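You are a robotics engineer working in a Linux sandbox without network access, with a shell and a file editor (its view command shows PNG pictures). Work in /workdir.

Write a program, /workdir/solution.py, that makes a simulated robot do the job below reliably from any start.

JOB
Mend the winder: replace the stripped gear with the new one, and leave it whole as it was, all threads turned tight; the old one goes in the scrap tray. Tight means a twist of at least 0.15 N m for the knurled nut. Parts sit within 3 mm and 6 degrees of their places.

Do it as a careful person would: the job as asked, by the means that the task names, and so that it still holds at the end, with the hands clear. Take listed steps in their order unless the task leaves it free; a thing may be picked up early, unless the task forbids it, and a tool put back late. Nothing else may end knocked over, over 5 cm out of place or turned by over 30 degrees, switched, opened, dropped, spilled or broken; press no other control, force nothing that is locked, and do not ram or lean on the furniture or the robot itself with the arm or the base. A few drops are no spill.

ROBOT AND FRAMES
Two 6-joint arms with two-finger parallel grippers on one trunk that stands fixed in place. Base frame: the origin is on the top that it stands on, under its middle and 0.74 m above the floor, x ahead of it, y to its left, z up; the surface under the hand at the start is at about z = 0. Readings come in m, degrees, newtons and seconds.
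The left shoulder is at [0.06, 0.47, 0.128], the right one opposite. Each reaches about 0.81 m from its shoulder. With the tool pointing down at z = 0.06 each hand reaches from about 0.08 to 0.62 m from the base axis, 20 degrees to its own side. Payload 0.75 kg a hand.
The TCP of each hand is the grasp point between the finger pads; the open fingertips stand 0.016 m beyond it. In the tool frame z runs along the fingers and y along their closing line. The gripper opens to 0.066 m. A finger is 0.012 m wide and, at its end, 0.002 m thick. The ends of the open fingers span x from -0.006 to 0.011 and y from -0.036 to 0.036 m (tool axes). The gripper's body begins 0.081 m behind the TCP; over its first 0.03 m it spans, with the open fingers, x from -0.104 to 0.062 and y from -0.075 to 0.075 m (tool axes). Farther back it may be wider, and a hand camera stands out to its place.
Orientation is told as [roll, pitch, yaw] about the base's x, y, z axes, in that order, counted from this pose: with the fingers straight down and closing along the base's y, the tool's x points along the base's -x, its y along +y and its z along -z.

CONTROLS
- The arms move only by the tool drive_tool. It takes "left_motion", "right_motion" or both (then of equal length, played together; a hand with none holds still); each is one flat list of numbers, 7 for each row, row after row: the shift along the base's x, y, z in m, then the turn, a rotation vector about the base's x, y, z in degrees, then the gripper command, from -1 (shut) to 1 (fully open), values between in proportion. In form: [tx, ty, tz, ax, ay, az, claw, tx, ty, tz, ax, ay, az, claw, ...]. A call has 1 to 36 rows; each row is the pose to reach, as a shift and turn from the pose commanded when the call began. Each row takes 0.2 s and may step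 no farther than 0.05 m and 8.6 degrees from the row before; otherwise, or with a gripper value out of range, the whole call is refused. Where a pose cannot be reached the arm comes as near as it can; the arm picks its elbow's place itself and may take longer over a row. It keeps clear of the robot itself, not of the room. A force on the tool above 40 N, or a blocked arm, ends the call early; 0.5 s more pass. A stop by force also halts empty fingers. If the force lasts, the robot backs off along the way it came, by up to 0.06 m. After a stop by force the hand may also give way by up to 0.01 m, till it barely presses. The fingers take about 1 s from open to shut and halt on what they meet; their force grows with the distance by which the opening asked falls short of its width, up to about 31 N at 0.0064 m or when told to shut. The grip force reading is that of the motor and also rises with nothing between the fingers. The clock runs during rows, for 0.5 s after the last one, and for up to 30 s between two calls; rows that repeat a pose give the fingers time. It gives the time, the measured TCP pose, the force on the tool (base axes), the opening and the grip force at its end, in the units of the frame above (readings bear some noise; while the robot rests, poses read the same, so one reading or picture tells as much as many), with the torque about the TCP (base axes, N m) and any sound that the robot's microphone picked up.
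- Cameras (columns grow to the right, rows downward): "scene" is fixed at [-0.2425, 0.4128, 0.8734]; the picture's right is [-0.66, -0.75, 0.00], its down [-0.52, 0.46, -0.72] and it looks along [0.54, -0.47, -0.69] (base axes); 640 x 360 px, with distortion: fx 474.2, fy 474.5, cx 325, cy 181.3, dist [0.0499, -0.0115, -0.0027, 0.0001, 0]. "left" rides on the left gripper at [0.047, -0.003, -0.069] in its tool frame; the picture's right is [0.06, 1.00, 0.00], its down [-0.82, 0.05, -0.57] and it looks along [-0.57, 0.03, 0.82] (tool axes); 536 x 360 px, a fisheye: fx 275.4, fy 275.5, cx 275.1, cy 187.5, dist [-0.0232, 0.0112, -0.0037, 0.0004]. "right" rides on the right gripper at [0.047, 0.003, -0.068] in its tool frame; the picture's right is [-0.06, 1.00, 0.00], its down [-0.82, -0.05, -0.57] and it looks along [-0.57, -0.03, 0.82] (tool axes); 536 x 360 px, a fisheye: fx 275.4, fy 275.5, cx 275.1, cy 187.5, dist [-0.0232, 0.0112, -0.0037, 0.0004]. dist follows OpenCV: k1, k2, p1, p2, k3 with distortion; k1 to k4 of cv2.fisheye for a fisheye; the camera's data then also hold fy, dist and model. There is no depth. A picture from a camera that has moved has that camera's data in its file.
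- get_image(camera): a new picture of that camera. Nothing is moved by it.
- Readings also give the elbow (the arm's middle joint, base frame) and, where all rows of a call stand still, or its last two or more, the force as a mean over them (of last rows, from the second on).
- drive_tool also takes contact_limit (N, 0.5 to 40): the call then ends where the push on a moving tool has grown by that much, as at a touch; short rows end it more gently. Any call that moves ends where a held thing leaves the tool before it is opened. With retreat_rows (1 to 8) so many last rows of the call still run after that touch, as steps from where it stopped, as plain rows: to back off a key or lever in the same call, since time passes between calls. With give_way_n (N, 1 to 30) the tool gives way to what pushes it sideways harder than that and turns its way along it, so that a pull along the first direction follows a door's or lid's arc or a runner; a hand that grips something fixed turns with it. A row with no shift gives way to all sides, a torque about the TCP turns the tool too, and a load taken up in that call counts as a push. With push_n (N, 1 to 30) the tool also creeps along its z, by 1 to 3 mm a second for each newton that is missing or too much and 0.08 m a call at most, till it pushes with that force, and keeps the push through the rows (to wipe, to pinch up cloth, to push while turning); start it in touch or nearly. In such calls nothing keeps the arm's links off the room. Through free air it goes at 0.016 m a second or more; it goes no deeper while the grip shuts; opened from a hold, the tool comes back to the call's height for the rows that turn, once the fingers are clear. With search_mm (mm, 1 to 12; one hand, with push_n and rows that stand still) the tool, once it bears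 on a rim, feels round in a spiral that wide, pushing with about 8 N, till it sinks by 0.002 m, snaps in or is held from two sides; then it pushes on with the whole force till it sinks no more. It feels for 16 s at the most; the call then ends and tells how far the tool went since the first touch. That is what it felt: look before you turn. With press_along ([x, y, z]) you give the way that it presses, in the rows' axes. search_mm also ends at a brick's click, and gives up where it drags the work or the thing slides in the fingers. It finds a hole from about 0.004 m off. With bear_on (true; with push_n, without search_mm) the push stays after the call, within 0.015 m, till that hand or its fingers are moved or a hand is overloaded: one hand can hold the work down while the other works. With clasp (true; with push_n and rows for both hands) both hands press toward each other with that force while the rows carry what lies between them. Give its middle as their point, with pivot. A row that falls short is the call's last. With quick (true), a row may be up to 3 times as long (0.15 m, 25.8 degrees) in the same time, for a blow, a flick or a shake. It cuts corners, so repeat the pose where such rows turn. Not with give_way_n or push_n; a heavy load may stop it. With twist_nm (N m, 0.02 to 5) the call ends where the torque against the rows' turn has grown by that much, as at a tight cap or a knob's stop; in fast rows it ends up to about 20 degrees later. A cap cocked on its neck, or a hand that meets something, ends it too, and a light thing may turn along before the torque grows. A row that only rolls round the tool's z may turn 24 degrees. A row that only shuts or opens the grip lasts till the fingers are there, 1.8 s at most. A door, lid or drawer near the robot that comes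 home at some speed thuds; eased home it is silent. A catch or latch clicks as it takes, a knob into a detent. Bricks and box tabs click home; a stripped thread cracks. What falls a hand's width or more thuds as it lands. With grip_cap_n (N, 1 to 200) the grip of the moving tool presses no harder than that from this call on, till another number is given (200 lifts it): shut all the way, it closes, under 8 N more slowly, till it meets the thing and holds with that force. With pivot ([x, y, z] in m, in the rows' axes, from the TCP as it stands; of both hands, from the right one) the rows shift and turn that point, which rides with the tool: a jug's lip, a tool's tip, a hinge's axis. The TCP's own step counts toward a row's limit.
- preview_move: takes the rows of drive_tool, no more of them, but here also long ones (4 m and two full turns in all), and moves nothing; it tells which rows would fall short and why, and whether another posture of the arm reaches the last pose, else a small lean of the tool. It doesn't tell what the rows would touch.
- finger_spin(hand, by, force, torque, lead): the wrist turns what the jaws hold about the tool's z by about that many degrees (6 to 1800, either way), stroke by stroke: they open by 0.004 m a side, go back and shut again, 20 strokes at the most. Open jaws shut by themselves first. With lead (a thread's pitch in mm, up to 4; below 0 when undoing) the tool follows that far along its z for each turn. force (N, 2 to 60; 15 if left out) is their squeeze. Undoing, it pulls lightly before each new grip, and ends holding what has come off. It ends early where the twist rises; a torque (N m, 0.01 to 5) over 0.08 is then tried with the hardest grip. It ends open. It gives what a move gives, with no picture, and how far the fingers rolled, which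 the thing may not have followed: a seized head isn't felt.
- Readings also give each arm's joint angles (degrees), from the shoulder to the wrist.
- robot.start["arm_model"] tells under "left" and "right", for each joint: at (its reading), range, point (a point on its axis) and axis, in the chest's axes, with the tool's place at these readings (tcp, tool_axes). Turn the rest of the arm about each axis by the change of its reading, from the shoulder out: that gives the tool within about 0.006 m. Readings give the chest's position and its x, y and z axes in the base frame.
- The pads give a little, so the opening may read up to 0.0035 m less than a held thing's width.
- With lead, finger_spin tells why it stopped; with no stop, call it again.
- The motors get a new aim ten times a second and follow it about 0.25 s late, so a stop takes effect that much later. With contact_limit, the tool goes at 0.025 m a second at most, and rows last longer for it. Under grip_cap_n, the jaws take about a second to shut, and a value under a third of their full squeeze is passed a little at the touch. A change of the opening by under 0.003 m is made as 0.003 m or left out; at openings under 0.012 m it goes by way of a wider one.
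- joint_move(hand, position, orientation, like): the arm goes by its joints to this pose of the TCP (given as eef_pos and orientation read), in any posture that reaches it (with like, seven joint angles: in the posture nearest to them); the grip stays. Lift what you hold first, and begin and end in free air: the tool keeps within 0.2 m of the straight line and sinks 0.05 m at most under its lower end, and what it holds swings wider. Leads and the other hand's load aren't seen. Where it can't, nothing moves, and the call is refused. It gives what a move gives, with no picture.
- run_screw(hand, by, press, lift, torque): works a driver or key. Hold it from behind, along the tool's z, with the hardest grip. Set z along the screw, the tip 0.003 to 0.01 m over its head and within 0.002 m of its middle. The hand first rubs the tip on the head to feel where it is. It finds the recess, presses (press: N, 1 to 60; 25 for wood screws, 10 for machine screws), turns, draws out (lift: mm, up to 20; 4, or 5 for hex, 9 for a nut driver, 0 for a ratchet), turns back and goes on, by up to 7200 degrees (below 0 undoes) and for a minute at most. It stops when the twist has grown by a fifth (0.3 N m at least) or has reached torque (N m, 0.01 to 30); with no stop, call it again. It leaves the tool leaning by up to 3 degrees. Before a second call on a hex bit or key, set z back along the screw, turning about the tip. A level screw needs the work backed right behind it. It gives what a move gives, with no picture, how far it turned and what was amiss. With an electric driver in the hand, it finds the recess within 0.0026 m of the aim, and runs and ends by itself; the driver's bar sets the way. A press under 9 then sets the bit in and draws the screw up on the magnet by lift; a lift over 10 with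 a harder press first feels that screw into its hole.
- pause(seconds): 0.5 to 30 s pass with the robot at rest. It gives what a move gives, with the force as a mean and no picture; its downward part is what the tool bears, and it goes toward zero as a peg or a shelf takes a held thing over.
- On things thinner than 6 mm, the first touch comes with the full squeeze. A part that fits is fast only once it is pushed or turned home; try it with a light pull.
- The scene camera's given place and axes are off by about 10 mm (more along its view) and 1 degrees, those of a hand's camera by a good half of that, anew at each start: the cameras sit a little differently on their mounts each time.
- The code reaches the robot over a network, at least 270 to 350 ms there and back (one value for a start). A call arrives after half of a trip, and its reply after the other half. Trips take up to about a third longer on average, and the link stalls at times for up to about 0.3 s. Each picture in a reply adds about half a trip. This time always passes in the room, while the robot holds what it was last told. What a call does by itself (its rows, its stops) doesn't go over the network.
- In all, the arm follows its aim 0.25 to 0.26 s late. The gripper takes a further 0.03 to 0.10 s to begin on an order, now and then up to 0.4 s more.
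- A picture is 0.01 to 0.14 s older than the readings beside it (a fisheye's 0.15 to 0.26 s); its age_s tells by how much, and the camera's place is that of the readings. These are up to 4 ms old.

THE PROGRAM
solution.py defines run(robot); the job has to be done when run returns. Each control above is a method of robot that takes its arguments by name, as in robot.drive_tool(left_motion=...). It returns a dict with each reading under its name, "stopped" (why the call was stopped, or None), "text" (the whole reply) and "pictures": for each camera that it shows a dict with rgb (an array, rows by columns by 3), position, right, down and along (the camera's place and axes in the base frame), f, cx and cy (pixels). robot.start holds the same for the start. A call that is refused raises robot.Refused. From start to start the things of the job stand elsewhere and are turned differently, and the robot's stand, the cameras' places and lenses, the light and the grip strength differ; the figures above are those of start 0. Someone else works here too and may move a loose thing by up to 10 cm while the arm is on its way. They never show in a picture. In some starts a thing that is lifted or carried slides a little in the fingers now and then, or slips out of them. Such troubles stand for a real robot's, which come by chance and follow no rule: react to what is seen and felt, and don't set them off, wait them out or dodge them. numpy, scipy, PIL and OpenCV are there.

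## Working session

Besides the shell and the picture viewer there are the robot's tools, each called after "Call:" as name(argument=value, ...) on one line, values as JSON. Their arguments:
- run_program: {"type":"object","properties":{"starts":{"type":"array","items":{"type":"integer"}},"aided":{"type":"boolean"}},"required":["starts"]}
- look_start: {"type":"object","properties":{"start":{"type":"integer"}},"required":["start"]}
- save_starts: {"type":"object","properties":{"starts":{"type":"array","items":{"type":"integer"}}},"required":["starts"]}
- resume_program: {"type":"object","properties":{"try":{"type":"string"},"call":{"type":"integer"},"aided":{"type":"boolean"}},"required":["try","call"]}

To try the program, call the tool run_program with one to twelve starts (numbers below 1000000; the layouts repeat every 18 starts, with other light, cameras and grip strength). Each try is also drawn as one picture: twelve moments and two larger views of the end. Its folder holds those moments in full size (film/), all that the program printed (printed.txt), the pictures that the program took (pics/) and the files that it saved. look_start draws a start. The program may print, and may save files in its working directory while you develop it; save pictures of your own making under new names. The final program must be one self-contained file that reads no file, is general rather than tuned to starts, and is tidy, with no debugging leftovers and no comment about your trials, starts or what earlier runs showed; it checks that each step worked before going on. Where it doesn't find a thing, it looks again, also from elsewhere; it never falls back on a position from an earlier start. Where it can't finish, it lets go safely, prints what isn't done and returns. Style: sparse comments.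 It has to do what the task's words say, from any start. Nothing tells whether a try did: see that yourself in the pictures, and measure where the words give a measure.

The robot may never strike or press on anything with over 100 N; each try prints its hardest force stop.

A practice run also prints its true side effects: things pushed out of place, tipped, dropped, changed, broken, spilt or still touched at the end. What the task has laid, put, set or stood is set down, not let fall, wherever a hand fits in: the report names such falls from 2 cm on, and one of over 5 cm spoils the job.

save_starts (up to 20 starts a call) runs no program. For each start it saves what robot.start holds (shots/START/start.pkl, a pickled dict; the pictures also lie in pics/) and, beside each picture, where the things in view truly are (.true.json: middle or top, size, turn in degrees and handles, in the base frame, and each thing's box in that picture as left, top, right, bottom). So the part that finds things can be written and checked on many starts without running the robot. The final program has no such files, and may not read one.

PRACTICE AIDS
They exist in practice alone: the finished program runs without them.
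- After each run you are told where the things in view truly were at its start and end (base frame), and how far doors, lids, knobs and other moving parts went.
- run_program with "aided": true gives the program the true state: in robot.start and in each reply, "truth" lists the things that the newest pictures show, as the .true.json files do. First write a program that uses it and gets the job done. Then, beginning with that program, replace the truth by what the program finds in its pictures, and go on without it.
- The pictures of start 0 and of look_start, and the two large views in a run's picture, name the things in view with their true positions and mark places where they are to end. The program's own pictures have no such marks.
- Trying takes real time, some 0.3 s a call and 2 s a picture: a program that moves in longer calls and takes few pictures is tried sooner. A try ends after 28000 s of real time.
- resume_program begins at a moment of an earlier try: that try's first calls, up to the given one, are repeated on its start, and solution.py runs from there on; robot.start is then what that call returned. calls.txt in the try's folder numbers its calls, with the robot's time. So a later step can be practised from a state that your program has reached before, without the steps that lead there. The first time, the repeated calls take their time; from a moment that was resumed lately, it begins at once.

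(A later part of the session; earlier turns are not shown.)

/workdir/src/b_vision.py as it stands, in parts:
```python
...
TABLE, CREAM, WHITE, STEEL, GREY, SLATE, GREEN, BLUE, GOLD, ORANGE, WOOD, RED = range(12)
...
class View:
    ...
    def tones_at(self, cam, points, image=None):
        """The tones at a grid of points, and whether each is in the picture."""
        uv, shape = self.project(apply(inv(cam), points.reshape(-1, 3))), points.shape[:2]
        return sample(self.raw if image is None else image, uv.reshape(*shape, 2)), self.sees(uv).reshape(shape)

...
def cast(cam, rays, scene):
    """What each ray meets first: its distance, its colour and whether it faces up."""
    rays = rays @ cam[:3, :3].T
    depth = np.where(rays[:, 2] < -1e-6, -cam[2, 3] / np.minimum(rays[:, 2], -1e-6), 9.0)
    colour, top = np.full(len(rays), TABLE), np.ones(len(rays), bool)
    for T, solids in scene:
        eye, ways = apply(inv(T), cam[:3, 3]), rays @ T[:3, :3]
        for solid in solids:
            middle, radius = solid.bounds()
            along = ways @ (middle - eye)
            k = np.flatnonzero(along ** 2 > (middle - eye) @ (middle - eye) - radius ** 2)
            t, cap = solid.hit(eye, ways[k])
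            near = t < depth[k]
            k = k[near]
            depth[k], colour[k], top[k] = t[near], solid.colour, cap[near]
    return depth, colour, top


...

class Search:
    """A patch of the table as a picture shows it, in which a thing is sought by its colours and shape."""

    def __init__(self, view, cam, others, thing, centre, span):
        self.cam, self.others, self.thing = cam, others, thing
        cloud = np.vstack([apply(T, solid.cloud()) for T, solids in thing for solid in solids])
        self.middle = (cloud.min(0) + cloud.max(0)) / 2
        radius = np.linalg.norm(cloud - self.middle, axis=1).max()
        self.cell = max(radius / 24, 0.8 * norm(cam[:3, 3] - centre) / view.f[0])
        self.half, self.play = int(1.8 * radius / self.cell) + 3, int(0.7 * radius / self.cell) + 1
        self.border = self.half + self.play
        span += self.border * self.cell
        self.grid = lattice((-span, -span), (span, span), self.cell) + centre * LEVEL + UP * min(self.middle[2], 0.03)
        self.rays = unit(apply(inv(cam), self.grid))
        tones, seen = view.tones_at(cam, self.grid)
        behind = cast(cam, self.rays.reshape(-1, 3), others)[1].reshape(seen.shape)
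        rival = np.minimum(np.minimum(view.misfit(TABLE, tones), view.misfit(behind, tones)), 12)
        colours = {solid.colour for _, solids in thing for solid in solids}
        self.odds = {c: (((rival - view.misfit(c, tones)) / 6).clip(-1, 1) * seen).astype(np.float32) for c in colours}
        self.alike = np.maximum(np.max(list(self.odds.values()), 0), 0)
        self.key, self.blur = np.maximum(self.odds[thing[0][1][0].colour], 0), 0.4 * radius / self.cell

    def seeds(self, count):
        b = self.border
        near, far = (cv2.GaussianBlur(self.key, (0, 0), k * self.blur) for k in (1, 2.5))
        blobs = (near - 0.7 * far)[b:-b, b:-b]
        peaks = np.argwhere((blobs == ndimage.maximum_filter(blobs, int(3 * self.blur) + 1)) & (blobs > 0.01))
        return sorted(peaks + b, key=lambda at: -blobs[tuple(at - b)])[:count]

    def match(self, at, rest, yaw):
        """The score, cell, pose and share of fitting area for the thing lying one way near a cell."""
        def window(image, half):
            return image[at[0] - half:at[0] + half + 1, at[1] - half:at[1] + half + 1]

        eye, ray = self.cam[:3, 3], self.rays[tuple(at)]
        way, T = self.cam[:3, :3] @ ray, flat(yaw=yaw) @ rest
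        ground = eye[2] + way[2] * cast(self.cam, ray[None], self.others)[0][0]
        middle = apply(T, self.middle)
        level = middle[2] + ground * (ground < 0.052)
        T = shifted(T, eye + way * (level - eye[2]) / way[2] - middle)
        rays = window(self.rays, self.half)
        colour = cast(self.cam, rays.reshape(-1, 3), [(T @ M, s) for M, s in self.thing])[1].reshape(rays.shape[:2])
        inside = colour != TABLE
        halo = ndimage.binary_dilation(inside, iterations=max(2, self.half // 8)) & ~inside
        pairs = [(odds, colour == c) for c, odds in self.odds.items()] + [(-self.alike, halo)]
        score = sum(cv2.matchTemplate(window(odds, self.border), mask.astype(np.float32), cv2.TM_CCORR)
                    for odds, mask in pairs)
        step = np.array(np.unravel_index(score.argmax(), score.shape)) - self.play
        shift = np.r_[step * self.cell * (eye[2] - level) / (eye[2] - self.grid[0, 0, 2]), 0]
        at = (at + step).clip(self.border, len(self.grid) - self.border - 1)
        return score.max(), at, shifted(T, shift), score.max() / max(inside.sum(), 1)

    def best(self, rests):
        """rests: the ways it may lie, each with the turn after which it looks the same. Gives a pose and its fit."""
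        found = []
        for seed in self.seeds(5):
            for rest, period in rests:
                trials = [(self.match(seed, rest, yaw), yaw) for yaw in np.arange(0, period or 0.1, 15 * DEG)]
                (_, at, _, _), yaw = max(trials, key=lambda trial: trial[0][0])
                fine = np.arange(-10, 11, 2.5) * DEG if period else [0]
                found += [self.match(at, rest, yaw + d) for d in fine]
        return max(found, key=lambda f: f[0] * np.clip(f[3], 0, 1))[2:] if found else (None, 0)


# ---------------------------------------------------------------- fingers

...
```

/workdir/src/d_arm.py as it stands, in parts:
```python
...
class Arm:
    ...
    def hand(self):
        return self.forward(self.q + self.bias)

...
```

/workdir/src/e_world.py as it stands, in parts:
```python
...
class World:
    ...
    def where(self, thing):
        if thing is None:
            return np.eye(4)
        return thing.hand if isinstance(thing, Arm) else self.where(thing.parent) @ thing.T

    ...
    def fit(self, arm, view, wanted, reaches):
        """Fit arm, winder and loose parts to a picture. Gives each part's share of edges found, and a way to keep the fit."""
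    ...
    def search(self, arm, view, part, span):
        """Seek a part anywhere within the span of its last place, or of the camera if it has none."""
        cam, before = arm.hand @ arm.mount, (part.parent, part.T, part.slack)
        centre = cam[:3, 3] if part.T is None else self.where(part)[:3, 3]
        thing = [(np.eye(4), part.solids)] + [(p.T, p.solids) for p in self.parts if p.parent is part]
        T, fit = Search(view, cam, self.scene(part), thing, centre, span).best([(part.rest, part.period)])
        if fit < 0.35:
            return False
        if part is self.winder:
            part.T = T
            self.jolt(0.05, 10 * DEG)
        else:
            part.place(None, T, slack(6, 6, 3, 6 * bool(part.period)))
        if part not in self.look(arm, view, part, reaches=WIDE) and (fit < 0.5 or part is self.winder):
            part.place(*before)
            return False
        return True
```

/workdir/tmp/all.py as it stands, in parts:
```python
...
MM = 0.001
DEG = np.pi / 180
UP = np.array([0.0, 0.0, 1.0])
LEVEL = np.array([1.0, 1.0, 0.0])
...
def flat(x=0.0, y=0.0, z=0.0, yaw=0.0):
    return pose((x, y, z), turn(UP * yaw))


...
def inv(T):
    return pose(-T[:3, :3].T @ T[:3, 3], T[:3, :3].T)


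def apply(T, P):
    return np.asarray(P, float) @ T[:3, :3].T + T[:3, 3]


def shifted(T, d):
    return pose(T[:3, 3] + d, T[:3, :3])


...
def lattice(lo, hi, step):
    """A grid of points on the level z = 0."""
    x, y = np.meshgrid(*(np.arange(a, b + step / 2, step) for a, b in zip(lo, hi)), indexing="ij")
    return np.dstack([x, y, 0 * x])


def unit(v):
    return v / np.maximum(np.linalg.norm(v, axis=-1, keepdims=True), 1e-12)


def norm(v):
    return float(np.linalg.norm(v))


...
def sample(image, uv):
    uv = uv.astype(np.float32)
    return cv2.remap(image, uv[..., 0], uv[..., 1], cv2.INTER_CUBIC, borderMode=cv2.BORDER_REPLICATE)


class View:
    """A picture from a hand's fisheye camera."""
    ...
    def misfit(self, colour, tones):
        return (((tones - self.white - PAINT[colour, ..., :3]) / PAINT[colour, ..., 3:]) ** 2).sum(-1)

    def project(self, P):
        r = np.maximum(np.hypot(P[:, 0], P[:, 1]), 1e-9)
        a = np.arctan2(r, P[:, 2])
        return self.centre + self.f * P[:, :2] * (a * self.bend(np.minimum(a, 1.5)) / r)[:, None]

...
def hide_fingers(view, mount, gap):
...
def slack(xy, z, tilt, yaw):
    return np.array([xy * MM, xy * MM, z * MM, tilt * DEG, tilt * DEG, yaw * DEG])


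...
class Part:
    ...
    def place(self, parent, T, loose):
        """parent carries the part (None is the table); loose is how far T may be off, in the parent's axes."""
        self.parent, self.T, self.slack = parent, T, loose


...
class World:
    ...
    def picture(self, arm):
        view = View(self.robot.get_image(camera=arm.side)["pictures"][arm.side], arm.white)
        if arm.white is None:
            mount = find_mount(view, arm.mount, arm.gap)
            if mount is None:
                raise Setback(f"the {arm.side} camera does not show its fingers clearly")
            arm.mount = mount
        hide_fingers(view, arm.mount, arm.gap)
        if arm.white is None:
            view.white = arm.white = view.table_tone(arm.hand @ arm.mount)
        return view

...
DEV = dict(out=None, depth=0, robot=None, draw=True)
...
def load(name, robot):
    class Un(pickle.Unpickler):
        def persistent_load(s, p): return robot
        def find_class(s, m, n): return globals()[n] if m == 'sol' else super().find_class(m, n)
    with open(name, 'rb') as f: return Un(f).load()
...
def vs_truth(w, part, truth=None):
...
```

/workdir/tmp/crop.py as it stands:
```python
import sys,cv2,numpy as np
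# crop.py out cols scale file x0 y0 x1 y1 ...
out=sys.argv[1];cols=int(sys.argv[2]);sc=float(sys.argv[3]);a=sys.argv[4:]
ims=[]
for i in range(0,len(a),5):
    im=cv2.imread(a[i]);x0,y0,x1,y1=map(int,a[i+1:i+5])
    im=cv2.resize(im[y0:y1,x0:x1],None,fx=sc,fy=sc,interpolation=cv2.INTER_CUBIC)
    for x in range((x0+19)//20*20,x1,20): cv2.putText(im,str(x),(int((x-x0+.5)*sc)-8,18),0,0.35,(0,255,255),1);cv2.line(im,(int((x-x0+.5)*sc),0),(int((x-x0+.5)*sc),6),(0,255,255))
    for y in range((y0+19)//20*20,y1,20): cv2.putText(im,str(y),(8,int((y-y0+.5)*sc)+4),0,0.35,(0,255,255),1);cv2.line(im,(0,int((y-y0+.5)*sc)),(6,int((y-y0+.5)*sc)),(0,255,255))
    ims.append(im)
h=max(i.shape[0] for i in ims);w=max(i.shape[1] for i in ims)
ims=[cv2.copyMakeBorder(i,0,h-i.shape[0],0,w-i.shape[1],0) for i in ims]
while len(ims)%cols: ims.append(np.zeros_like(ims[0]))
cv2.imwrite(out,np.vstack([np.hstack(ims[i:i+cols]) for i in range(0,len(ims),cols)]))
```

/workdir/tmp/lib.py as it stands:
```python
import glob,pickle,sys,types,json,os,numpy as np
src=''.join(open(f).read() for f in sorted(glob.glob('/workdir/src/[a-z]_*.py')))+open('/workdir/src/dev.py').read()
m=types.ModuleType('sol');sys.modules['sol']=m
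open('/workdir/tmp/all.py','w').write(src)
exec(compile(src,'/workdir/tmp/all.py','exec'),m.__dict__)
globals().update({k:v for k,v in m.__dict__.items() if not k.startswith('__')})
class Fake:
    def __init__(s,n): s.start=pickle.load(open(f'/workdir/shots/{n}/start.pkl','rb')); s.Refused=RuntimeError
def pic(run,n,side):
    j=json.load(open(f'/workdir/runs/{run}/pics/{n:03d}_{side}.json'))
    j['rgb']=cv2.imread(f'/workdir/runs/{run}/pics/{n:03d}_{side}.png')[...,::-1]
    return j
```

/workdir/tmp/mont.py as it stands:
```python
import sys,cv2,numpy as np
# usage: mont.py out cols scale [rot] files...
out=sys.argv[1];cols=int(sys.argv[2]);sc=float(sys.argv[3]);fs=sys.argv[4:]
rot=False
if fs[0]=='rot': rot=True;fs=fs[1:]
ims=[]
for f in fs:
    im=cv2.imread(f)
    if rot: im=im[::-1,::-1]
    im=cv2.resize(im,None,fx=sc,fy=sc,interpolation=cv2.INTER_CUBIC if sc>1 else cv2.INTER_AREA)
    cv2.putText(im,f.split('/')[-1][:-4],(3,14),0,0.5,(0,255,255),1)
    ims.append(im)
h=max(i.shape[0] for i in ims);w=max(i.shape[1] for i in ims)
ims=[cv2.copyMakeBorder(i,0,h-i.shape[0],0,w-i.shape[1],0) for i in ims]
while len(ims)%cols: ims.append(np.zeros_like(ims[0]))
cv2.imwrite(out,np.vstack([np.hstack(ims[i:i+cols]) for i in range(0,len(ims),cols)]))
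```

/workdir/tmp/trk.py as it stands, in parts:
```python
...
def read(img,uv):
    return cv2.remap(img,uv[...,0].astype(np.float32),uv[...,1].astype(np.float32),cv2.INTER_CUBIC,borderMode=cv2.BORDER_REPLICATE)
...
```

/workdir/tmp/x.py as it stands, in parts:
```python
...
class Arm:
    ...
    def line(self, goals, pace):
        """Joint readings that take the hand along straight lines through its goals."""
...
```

View /workdir/tmp/a.png

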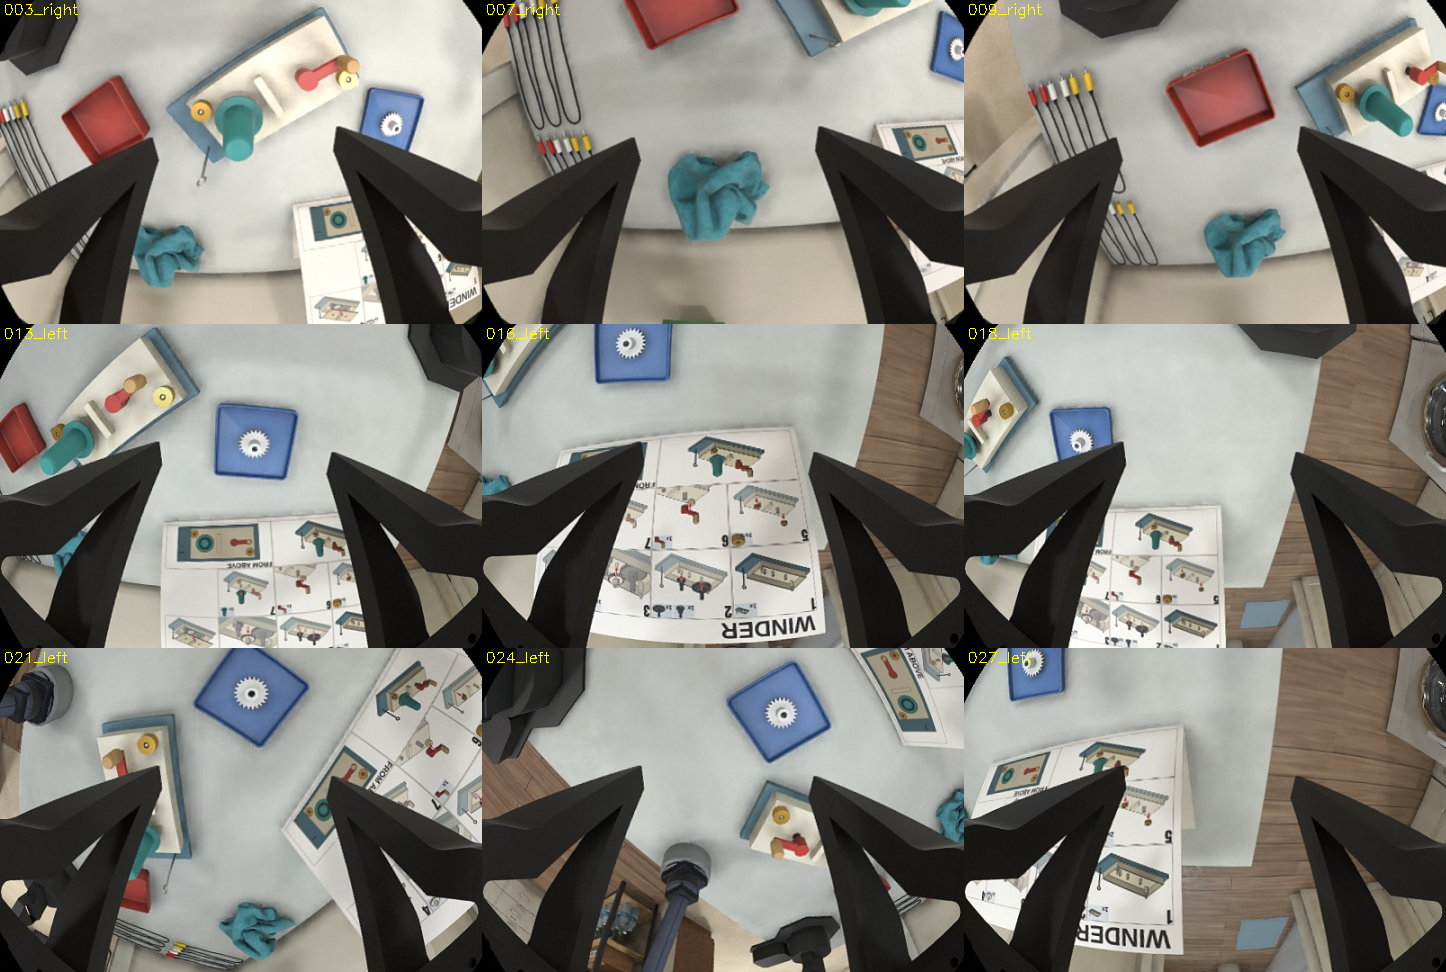

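```bash
cd /workdir; head -14 runs/013_start0/calls.txt; cat > tmp/views.py <<'EOF'
from lib import *
def views(run):
    """(n, world, arm, view, truth) for each picture of a run"""
    log=load(f'/workdir/runs/{run}/log.pkl',None)
    shots=[(n,k['camera'],r.get('truth')) for n,name,k,r in log if name=='get_image']
    files=sorted((int(os.path.basename(f).split('_')[0]),f) for f in glob.glob(f'/workdir/runs/{run}/pics/*.png'))
    files=[x for x in files if x[0]>0][-len(shots):]
    out={}
    for (n,side,truth),(i,f) in zip(shots,files):
        assert side in f
        out[n]=(run,n,i,side,truth)
    return out
def get(run,n,i,side,truth):
    w=load(f'/workdir/runs/{run}/c{n:04d}.pkl',None); a=getattr(w,side)
    v=View(pic(run,i,side),a.white); hide_fingers(v,a.mount,a.gap)
    return w,a,v,truth
def topview(v,cam,T,z,x0,x1,y0,y1,s=6):
    X,Y=np.meshgrid(np.arange(x0,x1,1/s),np.arange(y1,y0,-1/s))
    P=np.c_[X.ravel(),Y.ravel(),np.full(X.size,z)]*MM
    uv=v.project(apply(inv(cam)@T,P)).reshape(*X.shape,2)
    im=sample(v.rgb,uv).clip(0,255).astype(np.uint8)[...,::-1].copy()
    for x in range(int(np.ceil(x0/10))*10,int(x1),10): cv2.putText(im,str(x),(int((x-x0)*s)-8,16),0,.35,(255,255,0));cv2.line(im,(int((x-x0)*s),0),(int((x-x0)*s),6),(255,255,0))
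    for y in range(int(np.ceil(y0/10))*10,int(y1),10): cv2.putText(im,str(y),(8,int((y1-y)*s)+4),0,.35,(255,255,0));cv2.line(im,(0,int((y1-y)*s)),(6,int((y1-y)*s)),(255,255,0))
    return im
SHOW=np.array([(128,128,128),(190,230,245),(255,255,255),(200,190,190),(70,70,70),(140,110,60),(130,160,0),(255,80,0),(0,220,240),(0,120,255),(110,160,200),(0,0,220)],np.uint8)
def classes(v):
    mis=np.array([v.misfit(c,v.raw) for c in range(12)]);im=SHOW[mis.argmin(0)];im[mis.min(0)>14]=(120,0,120);im[v.free==0]=0
    return im
EOF
cat > tmp/t.py <<'EOF'
from views import *
ims=[]
for s in (0,2,13,1):
    V=views(f'013_start{s}')
    for n in (3,10):
        w,a,v,t=get(*V[n]); print(s,n,np.round(v.white,3).tolist())
        ims+= [np.hstack([v.rgb[...,::-1].astype(np.uint8),classes(v)])]
cv2.imwrite('tmp/a.png',cv2.resize(np.vstack([np.hstack(ims[i:i+2]) for i in range(0,8,2)]),None,fx=.8,fy=.8,interpolation=cv2.INTER_AREA))
EOF
PYTHONPATH=$PYTHONPATH:tmp python tmp/t.py
```

```text
1 1.8 s drive_tool
2 4.8 s drive_tool
3 5.2 s get_image
4 10.4 s drive_tool
5 10.7 s get_image
6 13.4 s drive_tool
7 13.7 s get_image
8 16.3 s drive_tool
9 19.4 s drive_tool
10 19.7 s get_image
11 23.4 s drive_tool
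12 23.8 s get_image
13 27.0 s drive_tool
14 27.4 s get_image
0 3 [0.004000000189989805, -0.03999999910593033, 5.420000076293945]
0 10 [-0.020999999716877937, -0.02800000086426735, 5.301000118255615]
2 3 [-0.054999999701976776, -0.06499999761581421, 5.099999904632568]
2 10 [-0.03099999949336052, -0.07800000160932541, 5.232999801635742]
13 3 [-0.007000000216066837, -0.03200000151991844, 5.290999889373779]
13 10 [0.03700000047683716, -0.052000001072883606, 5.428999900817871]
1 3 [-0.03200000151991844, -0.052000001072883606, 5.35099983215332]
1 10 [0.020999999716877937, -0.07500000298023224, 5.335000038146973]
```

View /workdir/tmp/a.png

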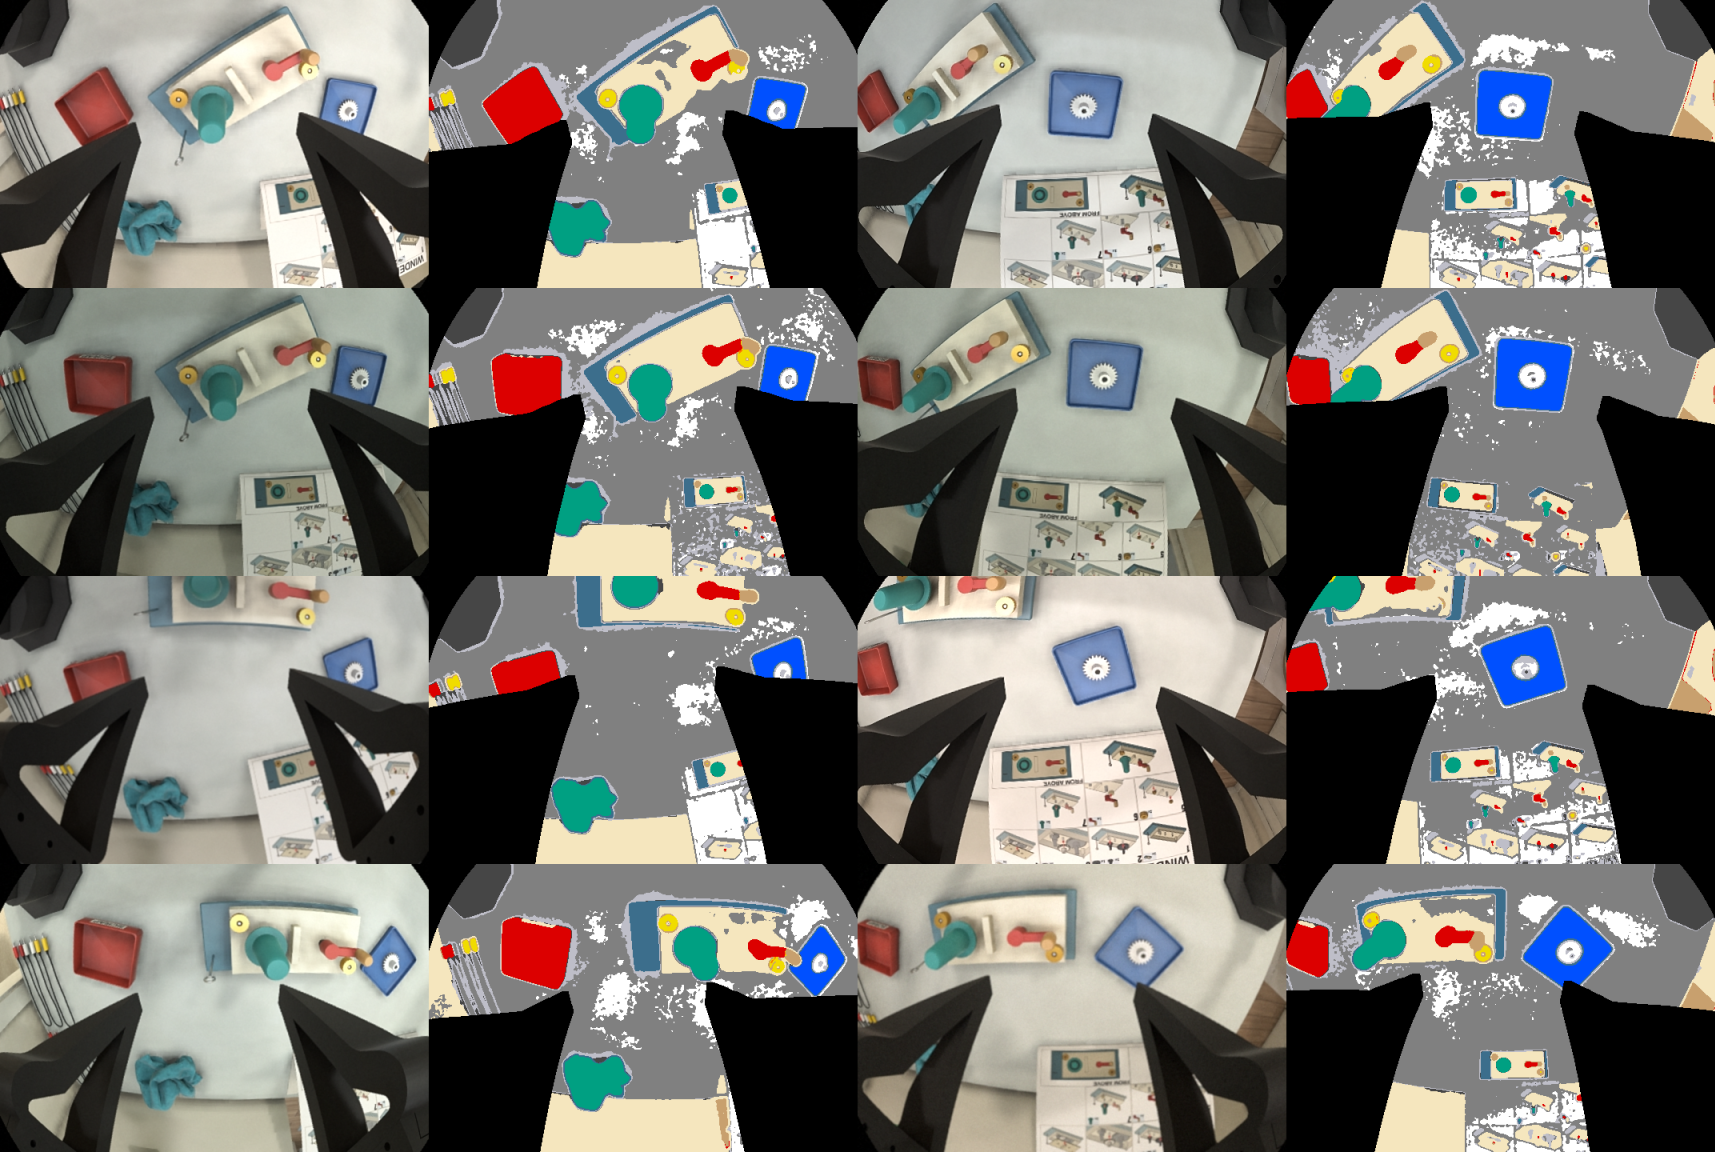

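```bash
cd /workdir; python tmp/crop.py tmp/a.png 2 1.6 runs/013_start0/s0003.jpg 60 0 560 400 runs/013_start1/s0010.jpg 400 40 900 440 runs/013_start6/s0007.jpg 330 0 830 400 runs/013_start8/s0010.jpg 330 0 830 400
```

```text
[ WARN:0@0.034] global loadsave.cpp:275 findDecoder imread_('runs/013_start8/s0010.jpg'): can't open/read file: check file path/integrity
Traceback (most recent call last):
  File "/workdir/tmp/crop.py", line 7, in <module>
    im=cv2.resize(im[y0:y1,x0:x1],None,fx=sc,fy=sc,interpolation=cv2.INTER_CUBIC)
                  ~~^^^^^^^^^^^^^
TypeError: 'NoneType' object is not subscriptable
```

View /workdir/tmp/a.png

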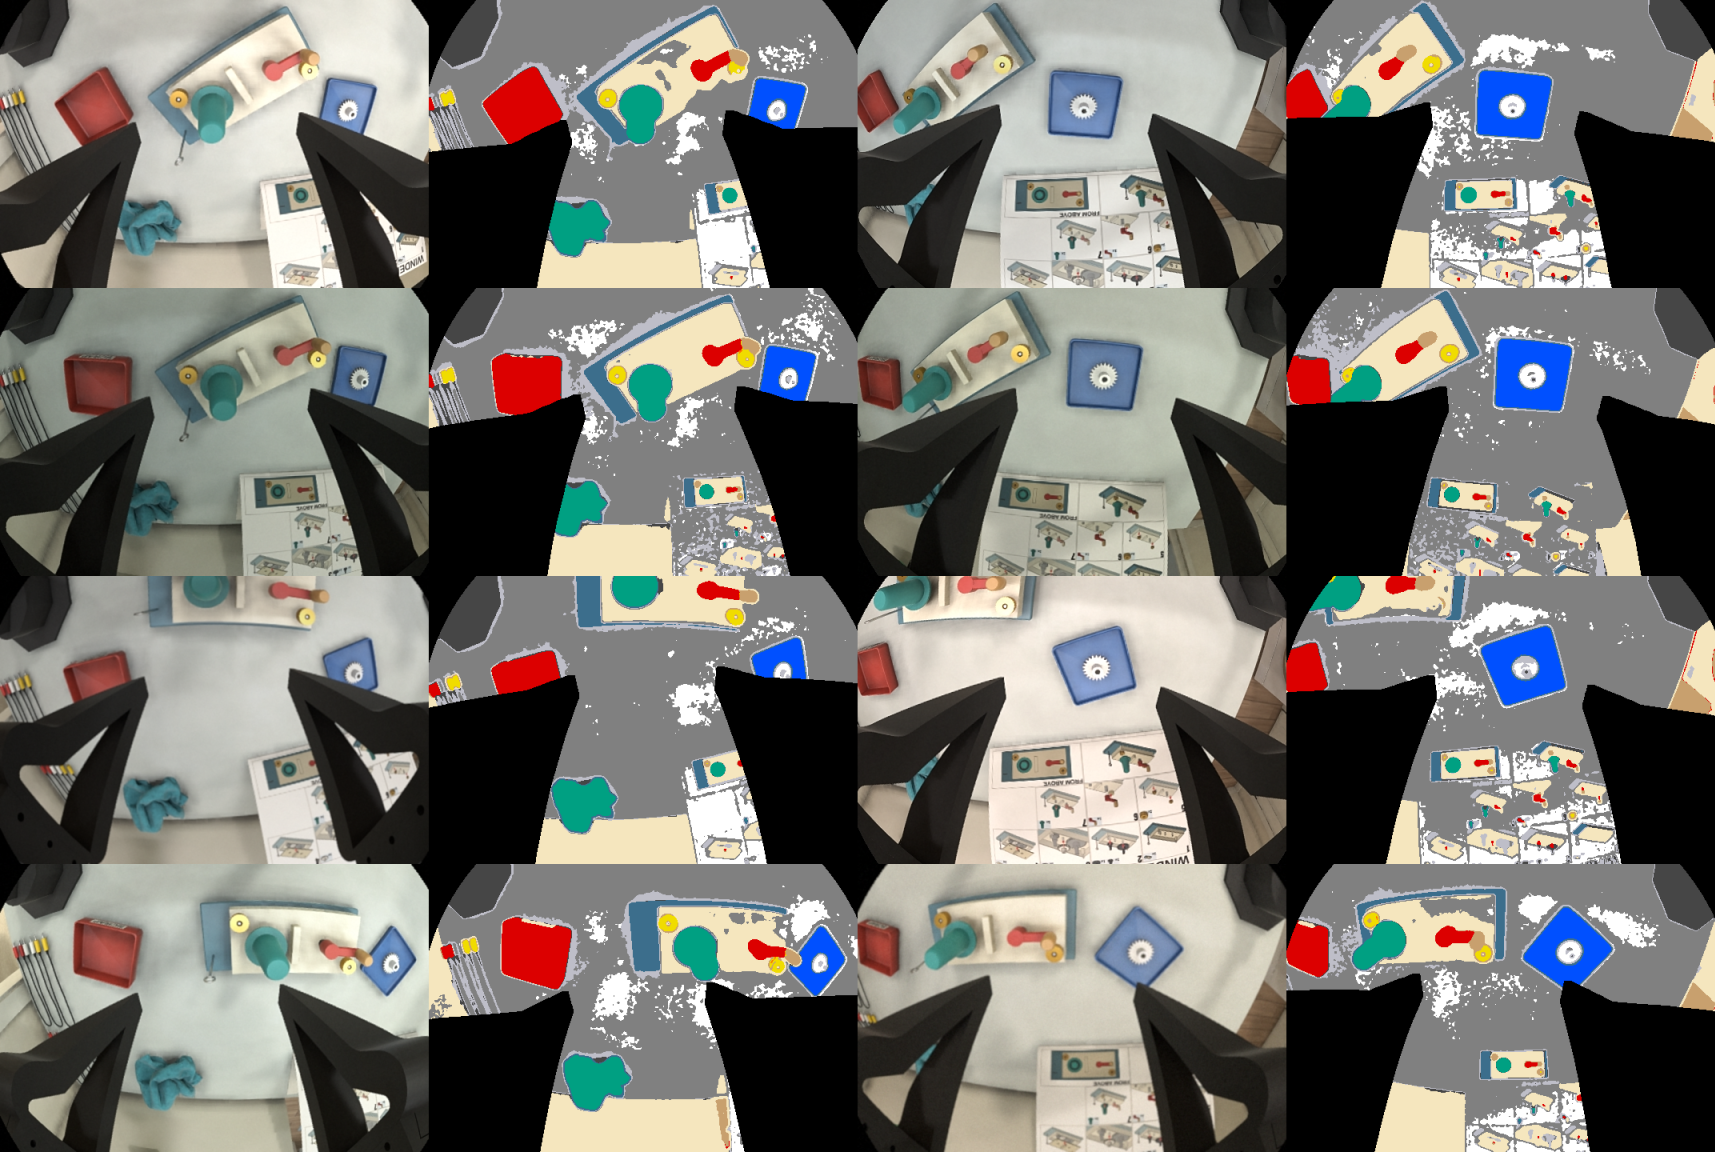

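```bash
cd /workdir; sed -i 's/^ims=\[\]/import os\nif os.path.exists(out): os.remove(out)\nims=[]/' tmp/crop.py tmp/mont.py; python tmp/crop.py tmp/a.png 3 1.2 runs/013_start0/s0003.jpg 100 100 500 450 runs/013_start1/s0010.jpg 480 60 880 410 runs/013_start6/s0007.jpg 380 40 780 390
```

```text
(no output)
```

View /workdir/tmp/a.png

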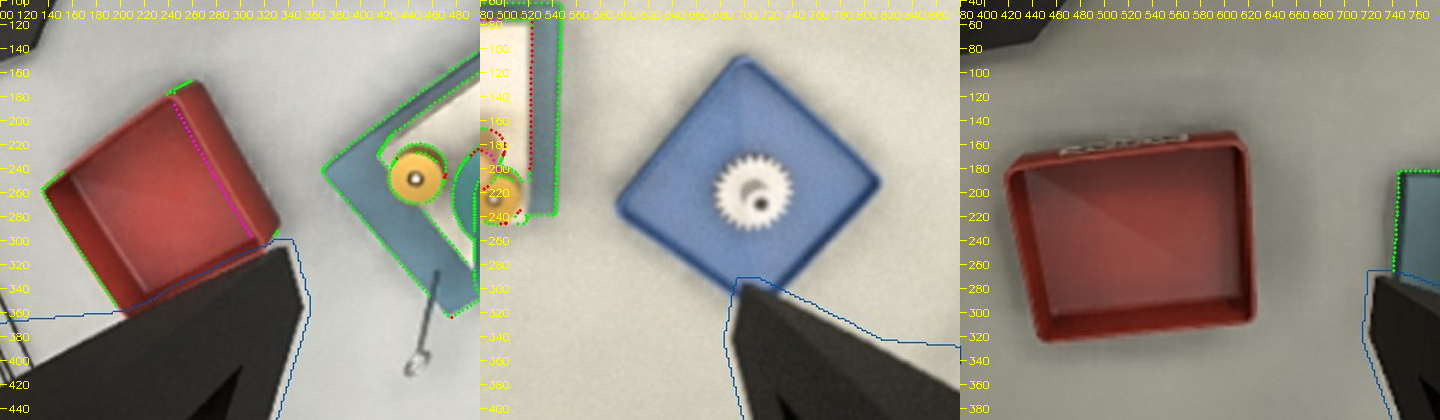

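```bash
cd /workdir; python - <<'EOF'
p='src/b_vision.py';s=open(p).read()
a=s.index("class Search:");b=s.index("# ---------------------------------------------------------------- fingers")
s=s[:a]+'''class Search:
    """A patch of the table as a picture shows it, in which a thing is sought by its colours and shape."""

    def __init__(self, view, cam, others, thing, centre, span):
        self.cam, self.others, self.thing = cam, others, thing
        cloud = np.vstack([apply(T, solid.cloud()) for T, solids in thing for solid in solids])
        self.middle = (cloud.min(0) + cloud.max(0)) / 2
        radius = np.linalg.norm(cloud - self.middle, axis=1).max()
        self.cell = max(radius / 24, 1.2 * norm(cam[:3, 3] - centre) / view.f[0])
        self.half, self.play = int(1.7 * radius / self.cell) + 3, int(0.4 * radius / self.cell) + 1
        self.border = self.half + self.play
        span += self.border * self.cell
        self.grid = lattice((-span, -span), (span, span), self.cell) + centre * LEVEL + UP * min(self.middle[2], 0.03)
        self.rays = unit(apply(inv(cam), self.grid))
        tones, self.seen = view.tones_at(cam, self.grid)
        behind = np.full(self.seen.shape, TABLE)
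        behind[self.seen] = cast(cam, self.rays[self.seen], others)[1]
        rival = np.minimum(view.misfit(behind, tones), 12)
        self.odds = {c: (((rival - view.misfit(c, tones)) / 6).clip(-1, 1) * self.seen).astype(np.float32)
                     for c in {solid.colour for _, solids in thing for solid in solids}}
        self.alike = np.maximum(np.max(list(self.odds.values()), 0), 0)

    def window(self, image, at, half):
        return image[at[0] - half:at[0] + half + 1, at[1] - half:at[1] + half + 1] if half else image

    def scores(self, at, rest, yaw, half):
        """Draw the thing lying one way at a cell; gives its pose, its area, and how it fits when shifted about."""
        eye, ray = self.cam[:3, 3], self.rays[tuple(at)]
        way, T = self.cam[:3, :3] @ ray, flat(yaw=yaw) @ rest
        ground = max(0, eye[2] + way[2] * cast(self.cam, ray[None], self.others)[0][0])
        middle = apply(T, self.middle)
        T = shifted(T, eye + way * (middle[2] + ground * (ground < 0.052) - eye[2]) / way[2] - middle)
        rays = self.window(self.rays, at, self.half)
        colour = cast(self.cam, rays.reshape(-1, 3), [(T @ M, s) for M, s in self.thing])[1].reshape(rays.shape[:2])
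        inside = colour != TABLE
        halo = ndimage.binary_dilation(inside, iterations=max(2, self.half // 8)) & ~inside
        pairs = [(odds, colour == c) for c, odds in self.odds.items()] + [(-self.alike, halo)]
        return T, inside, sum(cv2.matchTemplate(self.window(odds, at, half), mask.astype(np.float32), cv2.TM_CCORR)
                              for odds, mask in pairs if mask.any())

    def match(self, at, rest, yaw):
        """The score, cell, yaw, pose and share of fitting area at the best place near a cell."""
        at = at.clip(self.border, len(self.grid) - self.border - 1)
        T, inside, score = self.scores(at, rest, yaw, self.border)
        step = np.array(np.unravel_index(score.argmax(), score.shape)) - self.play
        area = max((inside & self.window(self.seen, at + step, self.half)).sum(), 0.6 * inside.sum(), 1)
        return score.max(), at + step, yaw, shifted(T, np.r_[step * self.cell, 0]), score.max() / area

    def best(self, rests):
        """rests: the ways it may lie, each with the turn after which it looks the same. Gives a pose and its fit."""
        found = []
        for rest, period in rests:
            yaws, middle = np.arange(0, period or 0.1, 15 * DEG), np.array(self.seen.shape) // 2
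            maps = np.array([self.scores(middle, rest, yaw, 0)[2] for yaw in yaws])
            top = maps.max(0)
            peaks = np.argwhere((top == ndimage.maximum_filter(top, self.half)) & (top > 0))
            for i, j in sorted(peaks, key=lambda at: -top[tuple(at)])[:4]:
                trial = (0, np.array([i, j]) + self.half, yaws[maps[:, i, j].argmax()])
                for turns in ((0, -15, 15, 90, 180, 270), (0, -10, -5, 5, 10), (0, -2.5, 2.5)):
                    trial = max((self.match(trial[1], rest, trial[2] + d * DEG) for d in turns[:6 if period else 1]),
                                key=lambda t: t[0])
                found.append(trial)
        return max(found, key=lambda t: t[0] * np.clip(t[4], 0, 1))[3:] if found else (None, 0)


'''+s[b:]
s=s.replace("np.where(rays[:, 2] < -1e-6, -cam[2, 3] / np.minimum","np.where(rays[:, 2] < -1e-6, -(cam[2, 3] + 2 * MM) / np.minimum")
open(p,'w').write(s)
p='src/e_world.py';s=open(p).read()
s=s.replace("""        if fit < 0.35:
            return False
""","""        if fit < 0.12:
            return False
""")
s=s.replace("slack(6, 6, 3, 6 * bool(part.period))","slack(6, 0.5, 0.5, 6 * bool(part.period))")
s=s.replace("cam, before = arm.hand @ arm.mount, (part.parent, part.T, part.slack)","cam, before, doubt = arm.hand @ arm.mount, (part.parent, part.T, part.slack), self.doubt.copy()")
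s=s.replace("""            part.place(*before)
""","""            part.place(*before)
            self.doubt = doubt
""")
open(p,'w').write(s)
EOF
cat > tmp/t.py <<'EOF'
from views import *
import time
class R: n=0;clock=0;truth=None;winder=None
m.DEV['robot']=R
f=Search.best
def best(s,r):
    x=f(s,r);R.fit=x[1];return x
Search.best=best
for s in (0,1,2,3,4,5,6,7,8,9,11,13):
    V=views(f'013_start{s}')
    for n,names in ((3,['winder','scrap']),(10,['winder','spares','new'])):
        w,a,v,t=get(*V[n]);R.truth=t
        if n==10: w.winder.T,w.doubt,w.right.bias,w.right.mount=keep
        for name in names:
            p=getattr(w,name);t0=time.time();w.sight=(0,0,{})
            ok=w.search(a,v,p,0.3)
            print(s,n,name,ok,'%.2f share %.2f %.1fs'%(R.fit,w.sight[2].get(p,0),time.time()-t0),vs_truth(w,p).split('|')[-1].split('true')[0])
        keep=w.winder.T,w.doubt,w.right.bias,w.right.mount
EOF
PYTHONPATH=$PYTHONPATH:tmp python tmp/t.py
```

```text
0 3 winder True 0.46 share 0.88 1.3s abs err [ 0.3 -2.4] yaw -1.4 
0 3 scrap True 0.94 share 0.69 1.1s  err [ 0.5  2.1 -0.8] yaw 0.5 tilt 0.4
0 10 winder True 0.53 share 0.98 1.1s abs err [9.  1.9] yaw 1.2 
0 10 spares True 0.74 share 0.85 0.7s  err [-0.6  0.6 -1. ] yaw 0.7 tilt 1.1
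0 10 new True 0.89 share 1.00 0.7s  err [-1.1  0.9 -1.6] yaw 0.4 tilt 0.1
1 3 winder True 0.43 share 0.93 1.1s abs err [  6.1 -10.3] yaw -2.4 
1 3 scrap True 0.90 share 0.00 1.0s  err [ 0.5  1.  -0.5] yaw 1.4 tilt 0.0
1 10 winder True 0.44 share 0.87 1.1s abs err [ 5.3 -4.3] yaw -0.8 
1 10 spares True 0.72 share 0.72 0.7s (no truth)
1 10 new True 0.91 share 1.00 0.6s  err [ 0.3 -0.2 -1.6] yaw 6.3 tilt 0.1
2 3 winder True 0.60 share 0.92 1.0s abs err [ 1.7 -4. ] yaw -2.8 
2 3 scrap True 0.93 share 0.55 0.7s  err [ 1.   1.9 -0.8] yaw 1.3 tilt 0.2
2 10 winder True 0.58 share 0.93 1.1s abs err [-14.1  -0.5] yaw -2.9 
2 10 spares True 0.74 share 0.82 0.7s  err [-0.5  0.1 -0.6] yaw -0.0 tilt 0.5
2 10 new True 0.94 share 1.00 0.6s  err [-1.   0.8 -1.2] yaw 0.1 tilt 0.1
3 3 winder True 0.63 share 0.90 1.1s abs err [ 7.4 -8.3] yaw -2.8 
3 3 scrap True 0.95 share 0.72 0.7s  err [ 2.8  0.4 -1.4] yaw 1.2 tilt 0.1
3 10 winder True 0.42 share 0.91 1.0s abs err [11.9  1.1] yaw -0.3 
3 10 spares True 0.69 share 0.90 0.6s  err [-3.7 -1.  -0.8] yaw 0.1 tilt 0.6
3 10 new True 0.91 share 1.00 0.5s  err [-2.8 -0.8 -1.3] yaw 0.3 tilt 0.1
4 3 winder True 0.58 share 0.92 1.0s abs err [-3.7 -0.4] yaw 2.5 
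4 3 scrap True 0.88 share 0.00 0.9s  err [ 0.3 -1.4 -0.5] yaw 0.5 tilt 0.0
4 10 winder True 0.50 share 0.79 1.0s abs err [5. 7.] yaw 3.2 
4 10 spares True 0.71 share 0.86 0.6s  err [-3.1  1.4 -1. ] yaw -0.5 tilt 0.9
4 10 new True 0.93 share 1.00 0.5s  err [-3.   1.5 -1.7] yaw -0.6 tilt 0.1
5 3 winder True 0.60 share 0.90 1.1s abs err [ 0.5 -3.9] yaw 2.4 
5 3 scrap True 0.95 share 0.60 0.7s  err [-0.2  1.6 -1. ] yaw 0.6 tilt 0.2
5 10 winder True 0.67 share 0.87 1.1s abs err [-7.7  4.2] yaw -1.0 
5 10 spares True 0.72 share 0.86 0.6s  err [-0.4 -1.1 -1.2] yaw 0.4 tilt 1.0
5 10 new True 0.91 share 1.00 0.6s  err [-0.1 -1.  -1.8] yaw 5.7 tilt 0.1
6 3 winder True 0.65 share 0.89 1.0s abs err [-4.6  3.8] yaw 2.7 
6 3 scrap True 0.95 share 0.58 0.7s  err [ 0.2  1.4 -0.7] yaw 0.2 tilt 0.2
6 10 winder True 0.70 share 0.91 1.0s abs err [-15.4  -5.3] yaw -2.0 
6 10 spares True 0.74 share 0.85 0.6s  err [-2.2 -1.  -0.6] yaw 0.4 tilt 0.6
6 10 new True 0.92 share 1.00 0.5s  err [-2.5 -0.5 -1.1] yaw 0.6 tilt 0.0
7 3 winder False 0.02 share 0.00 0.6s Traceback (most recent call last):
  File "/workdir/tmp/t.py", line 16, in <module>
    ok=w.search(a,v,p,0.3)
  File "/workdir/tmp/all.py", line 1021, in search
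    if part not in self.look(arm, view, part, reaches=WIDE) and (fit < 0.5 or part is self.winder):
                   ~~~~~~~~~^^^^^^^^^^^^^^^^^^^^^^^^^^^^^^^
  File "/workdir/tmp/all.py", line 992, in look
    shares, keep = self.fit(arm, view, wanted, reaches)
                   ~~~~~~~~^^^^^^^^^^^^^^^^^^^^^^^^^^^^
  File "/workdir/tmp/all.py", line 975, in fit
    edges = Edges(view, put(x)[0], self.scene(), [known.index(part) for part in wanted], reach)
                        ~~~^^^
  File "/workdir/tmp/all.py", line 961, in put
    self.winder.T, k = nudged(before[self.winder], np.r_[x[20:22], 0, 0, 0, x[22]]), 23
                              ~~~~~~^^^^^^^^^^^^^
KeyError: <sol.Part object at 0x7f14b920f4d0>
```

```bash
cd /workdir; grep -A3 'search right winder' runs/013_start7/dev.txt | cut -c1-140 | head -8; cat > tmp/t1.py <<'EOF'
from views import *
w,a,v,t=get(*views('013_start7')[3])
cam=a.hand@a.mount
thing=[(np.eye(4), w.winder.solids)] + [(p.T, p.solids) for p in w.parts if p.parent is w.winder]
S=Search(v,cam,[],thing,cam[:3,3],0.3)
yaws, middle = np.arange(0, 6.28, 15 * DEG), np.array(S.seen.shape) // 2
maps = np.array([S.scores(middle, np.eye(4), yaw, 0)[2] for yaw in yaws]);top=maps.max(0)
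print(S.cell,S.half,top.max(),top.shape,S.seen.shape)
im=cv2.applyColorMap((top/top.max()*255).clip(0,255).astype(np.uint8),cv2.COLORMAP_JET)
T,ins,_=S.scores(middle,np.eye(4),0,0)
cv2.imwrite('tmp/a.png',np.hstack([v.rgb[...,::-1].astype(np.uint8),classes(v),cv2.resize(im,(360,360)),cv2.resize(cv2.cvtColor((S.alike*255).astype(np.uint8),cv2.COLOR_GRAY2BGR),(360,360))]))
EOF
PYTHONPATH=$PYTHONPATH:tmp python tmp/t1.py
```

```text
   3     4    search right winder 0.3
   3     4      best [[[0. 0. 0.]/0,6.283]] -> [[ 362.  -109.4   -0. ]/-113,0.6892] 
   3     4      look right winder -> [crank,cone nut,cover,winder,crank nut,cone] winder 0.90
                      winder: abs err [ 3.1 -2.7] yaw -1.2 true [351. -94.] -112
0.006844133043567721 43 28.8643 (109, 109) (195, 195)
```

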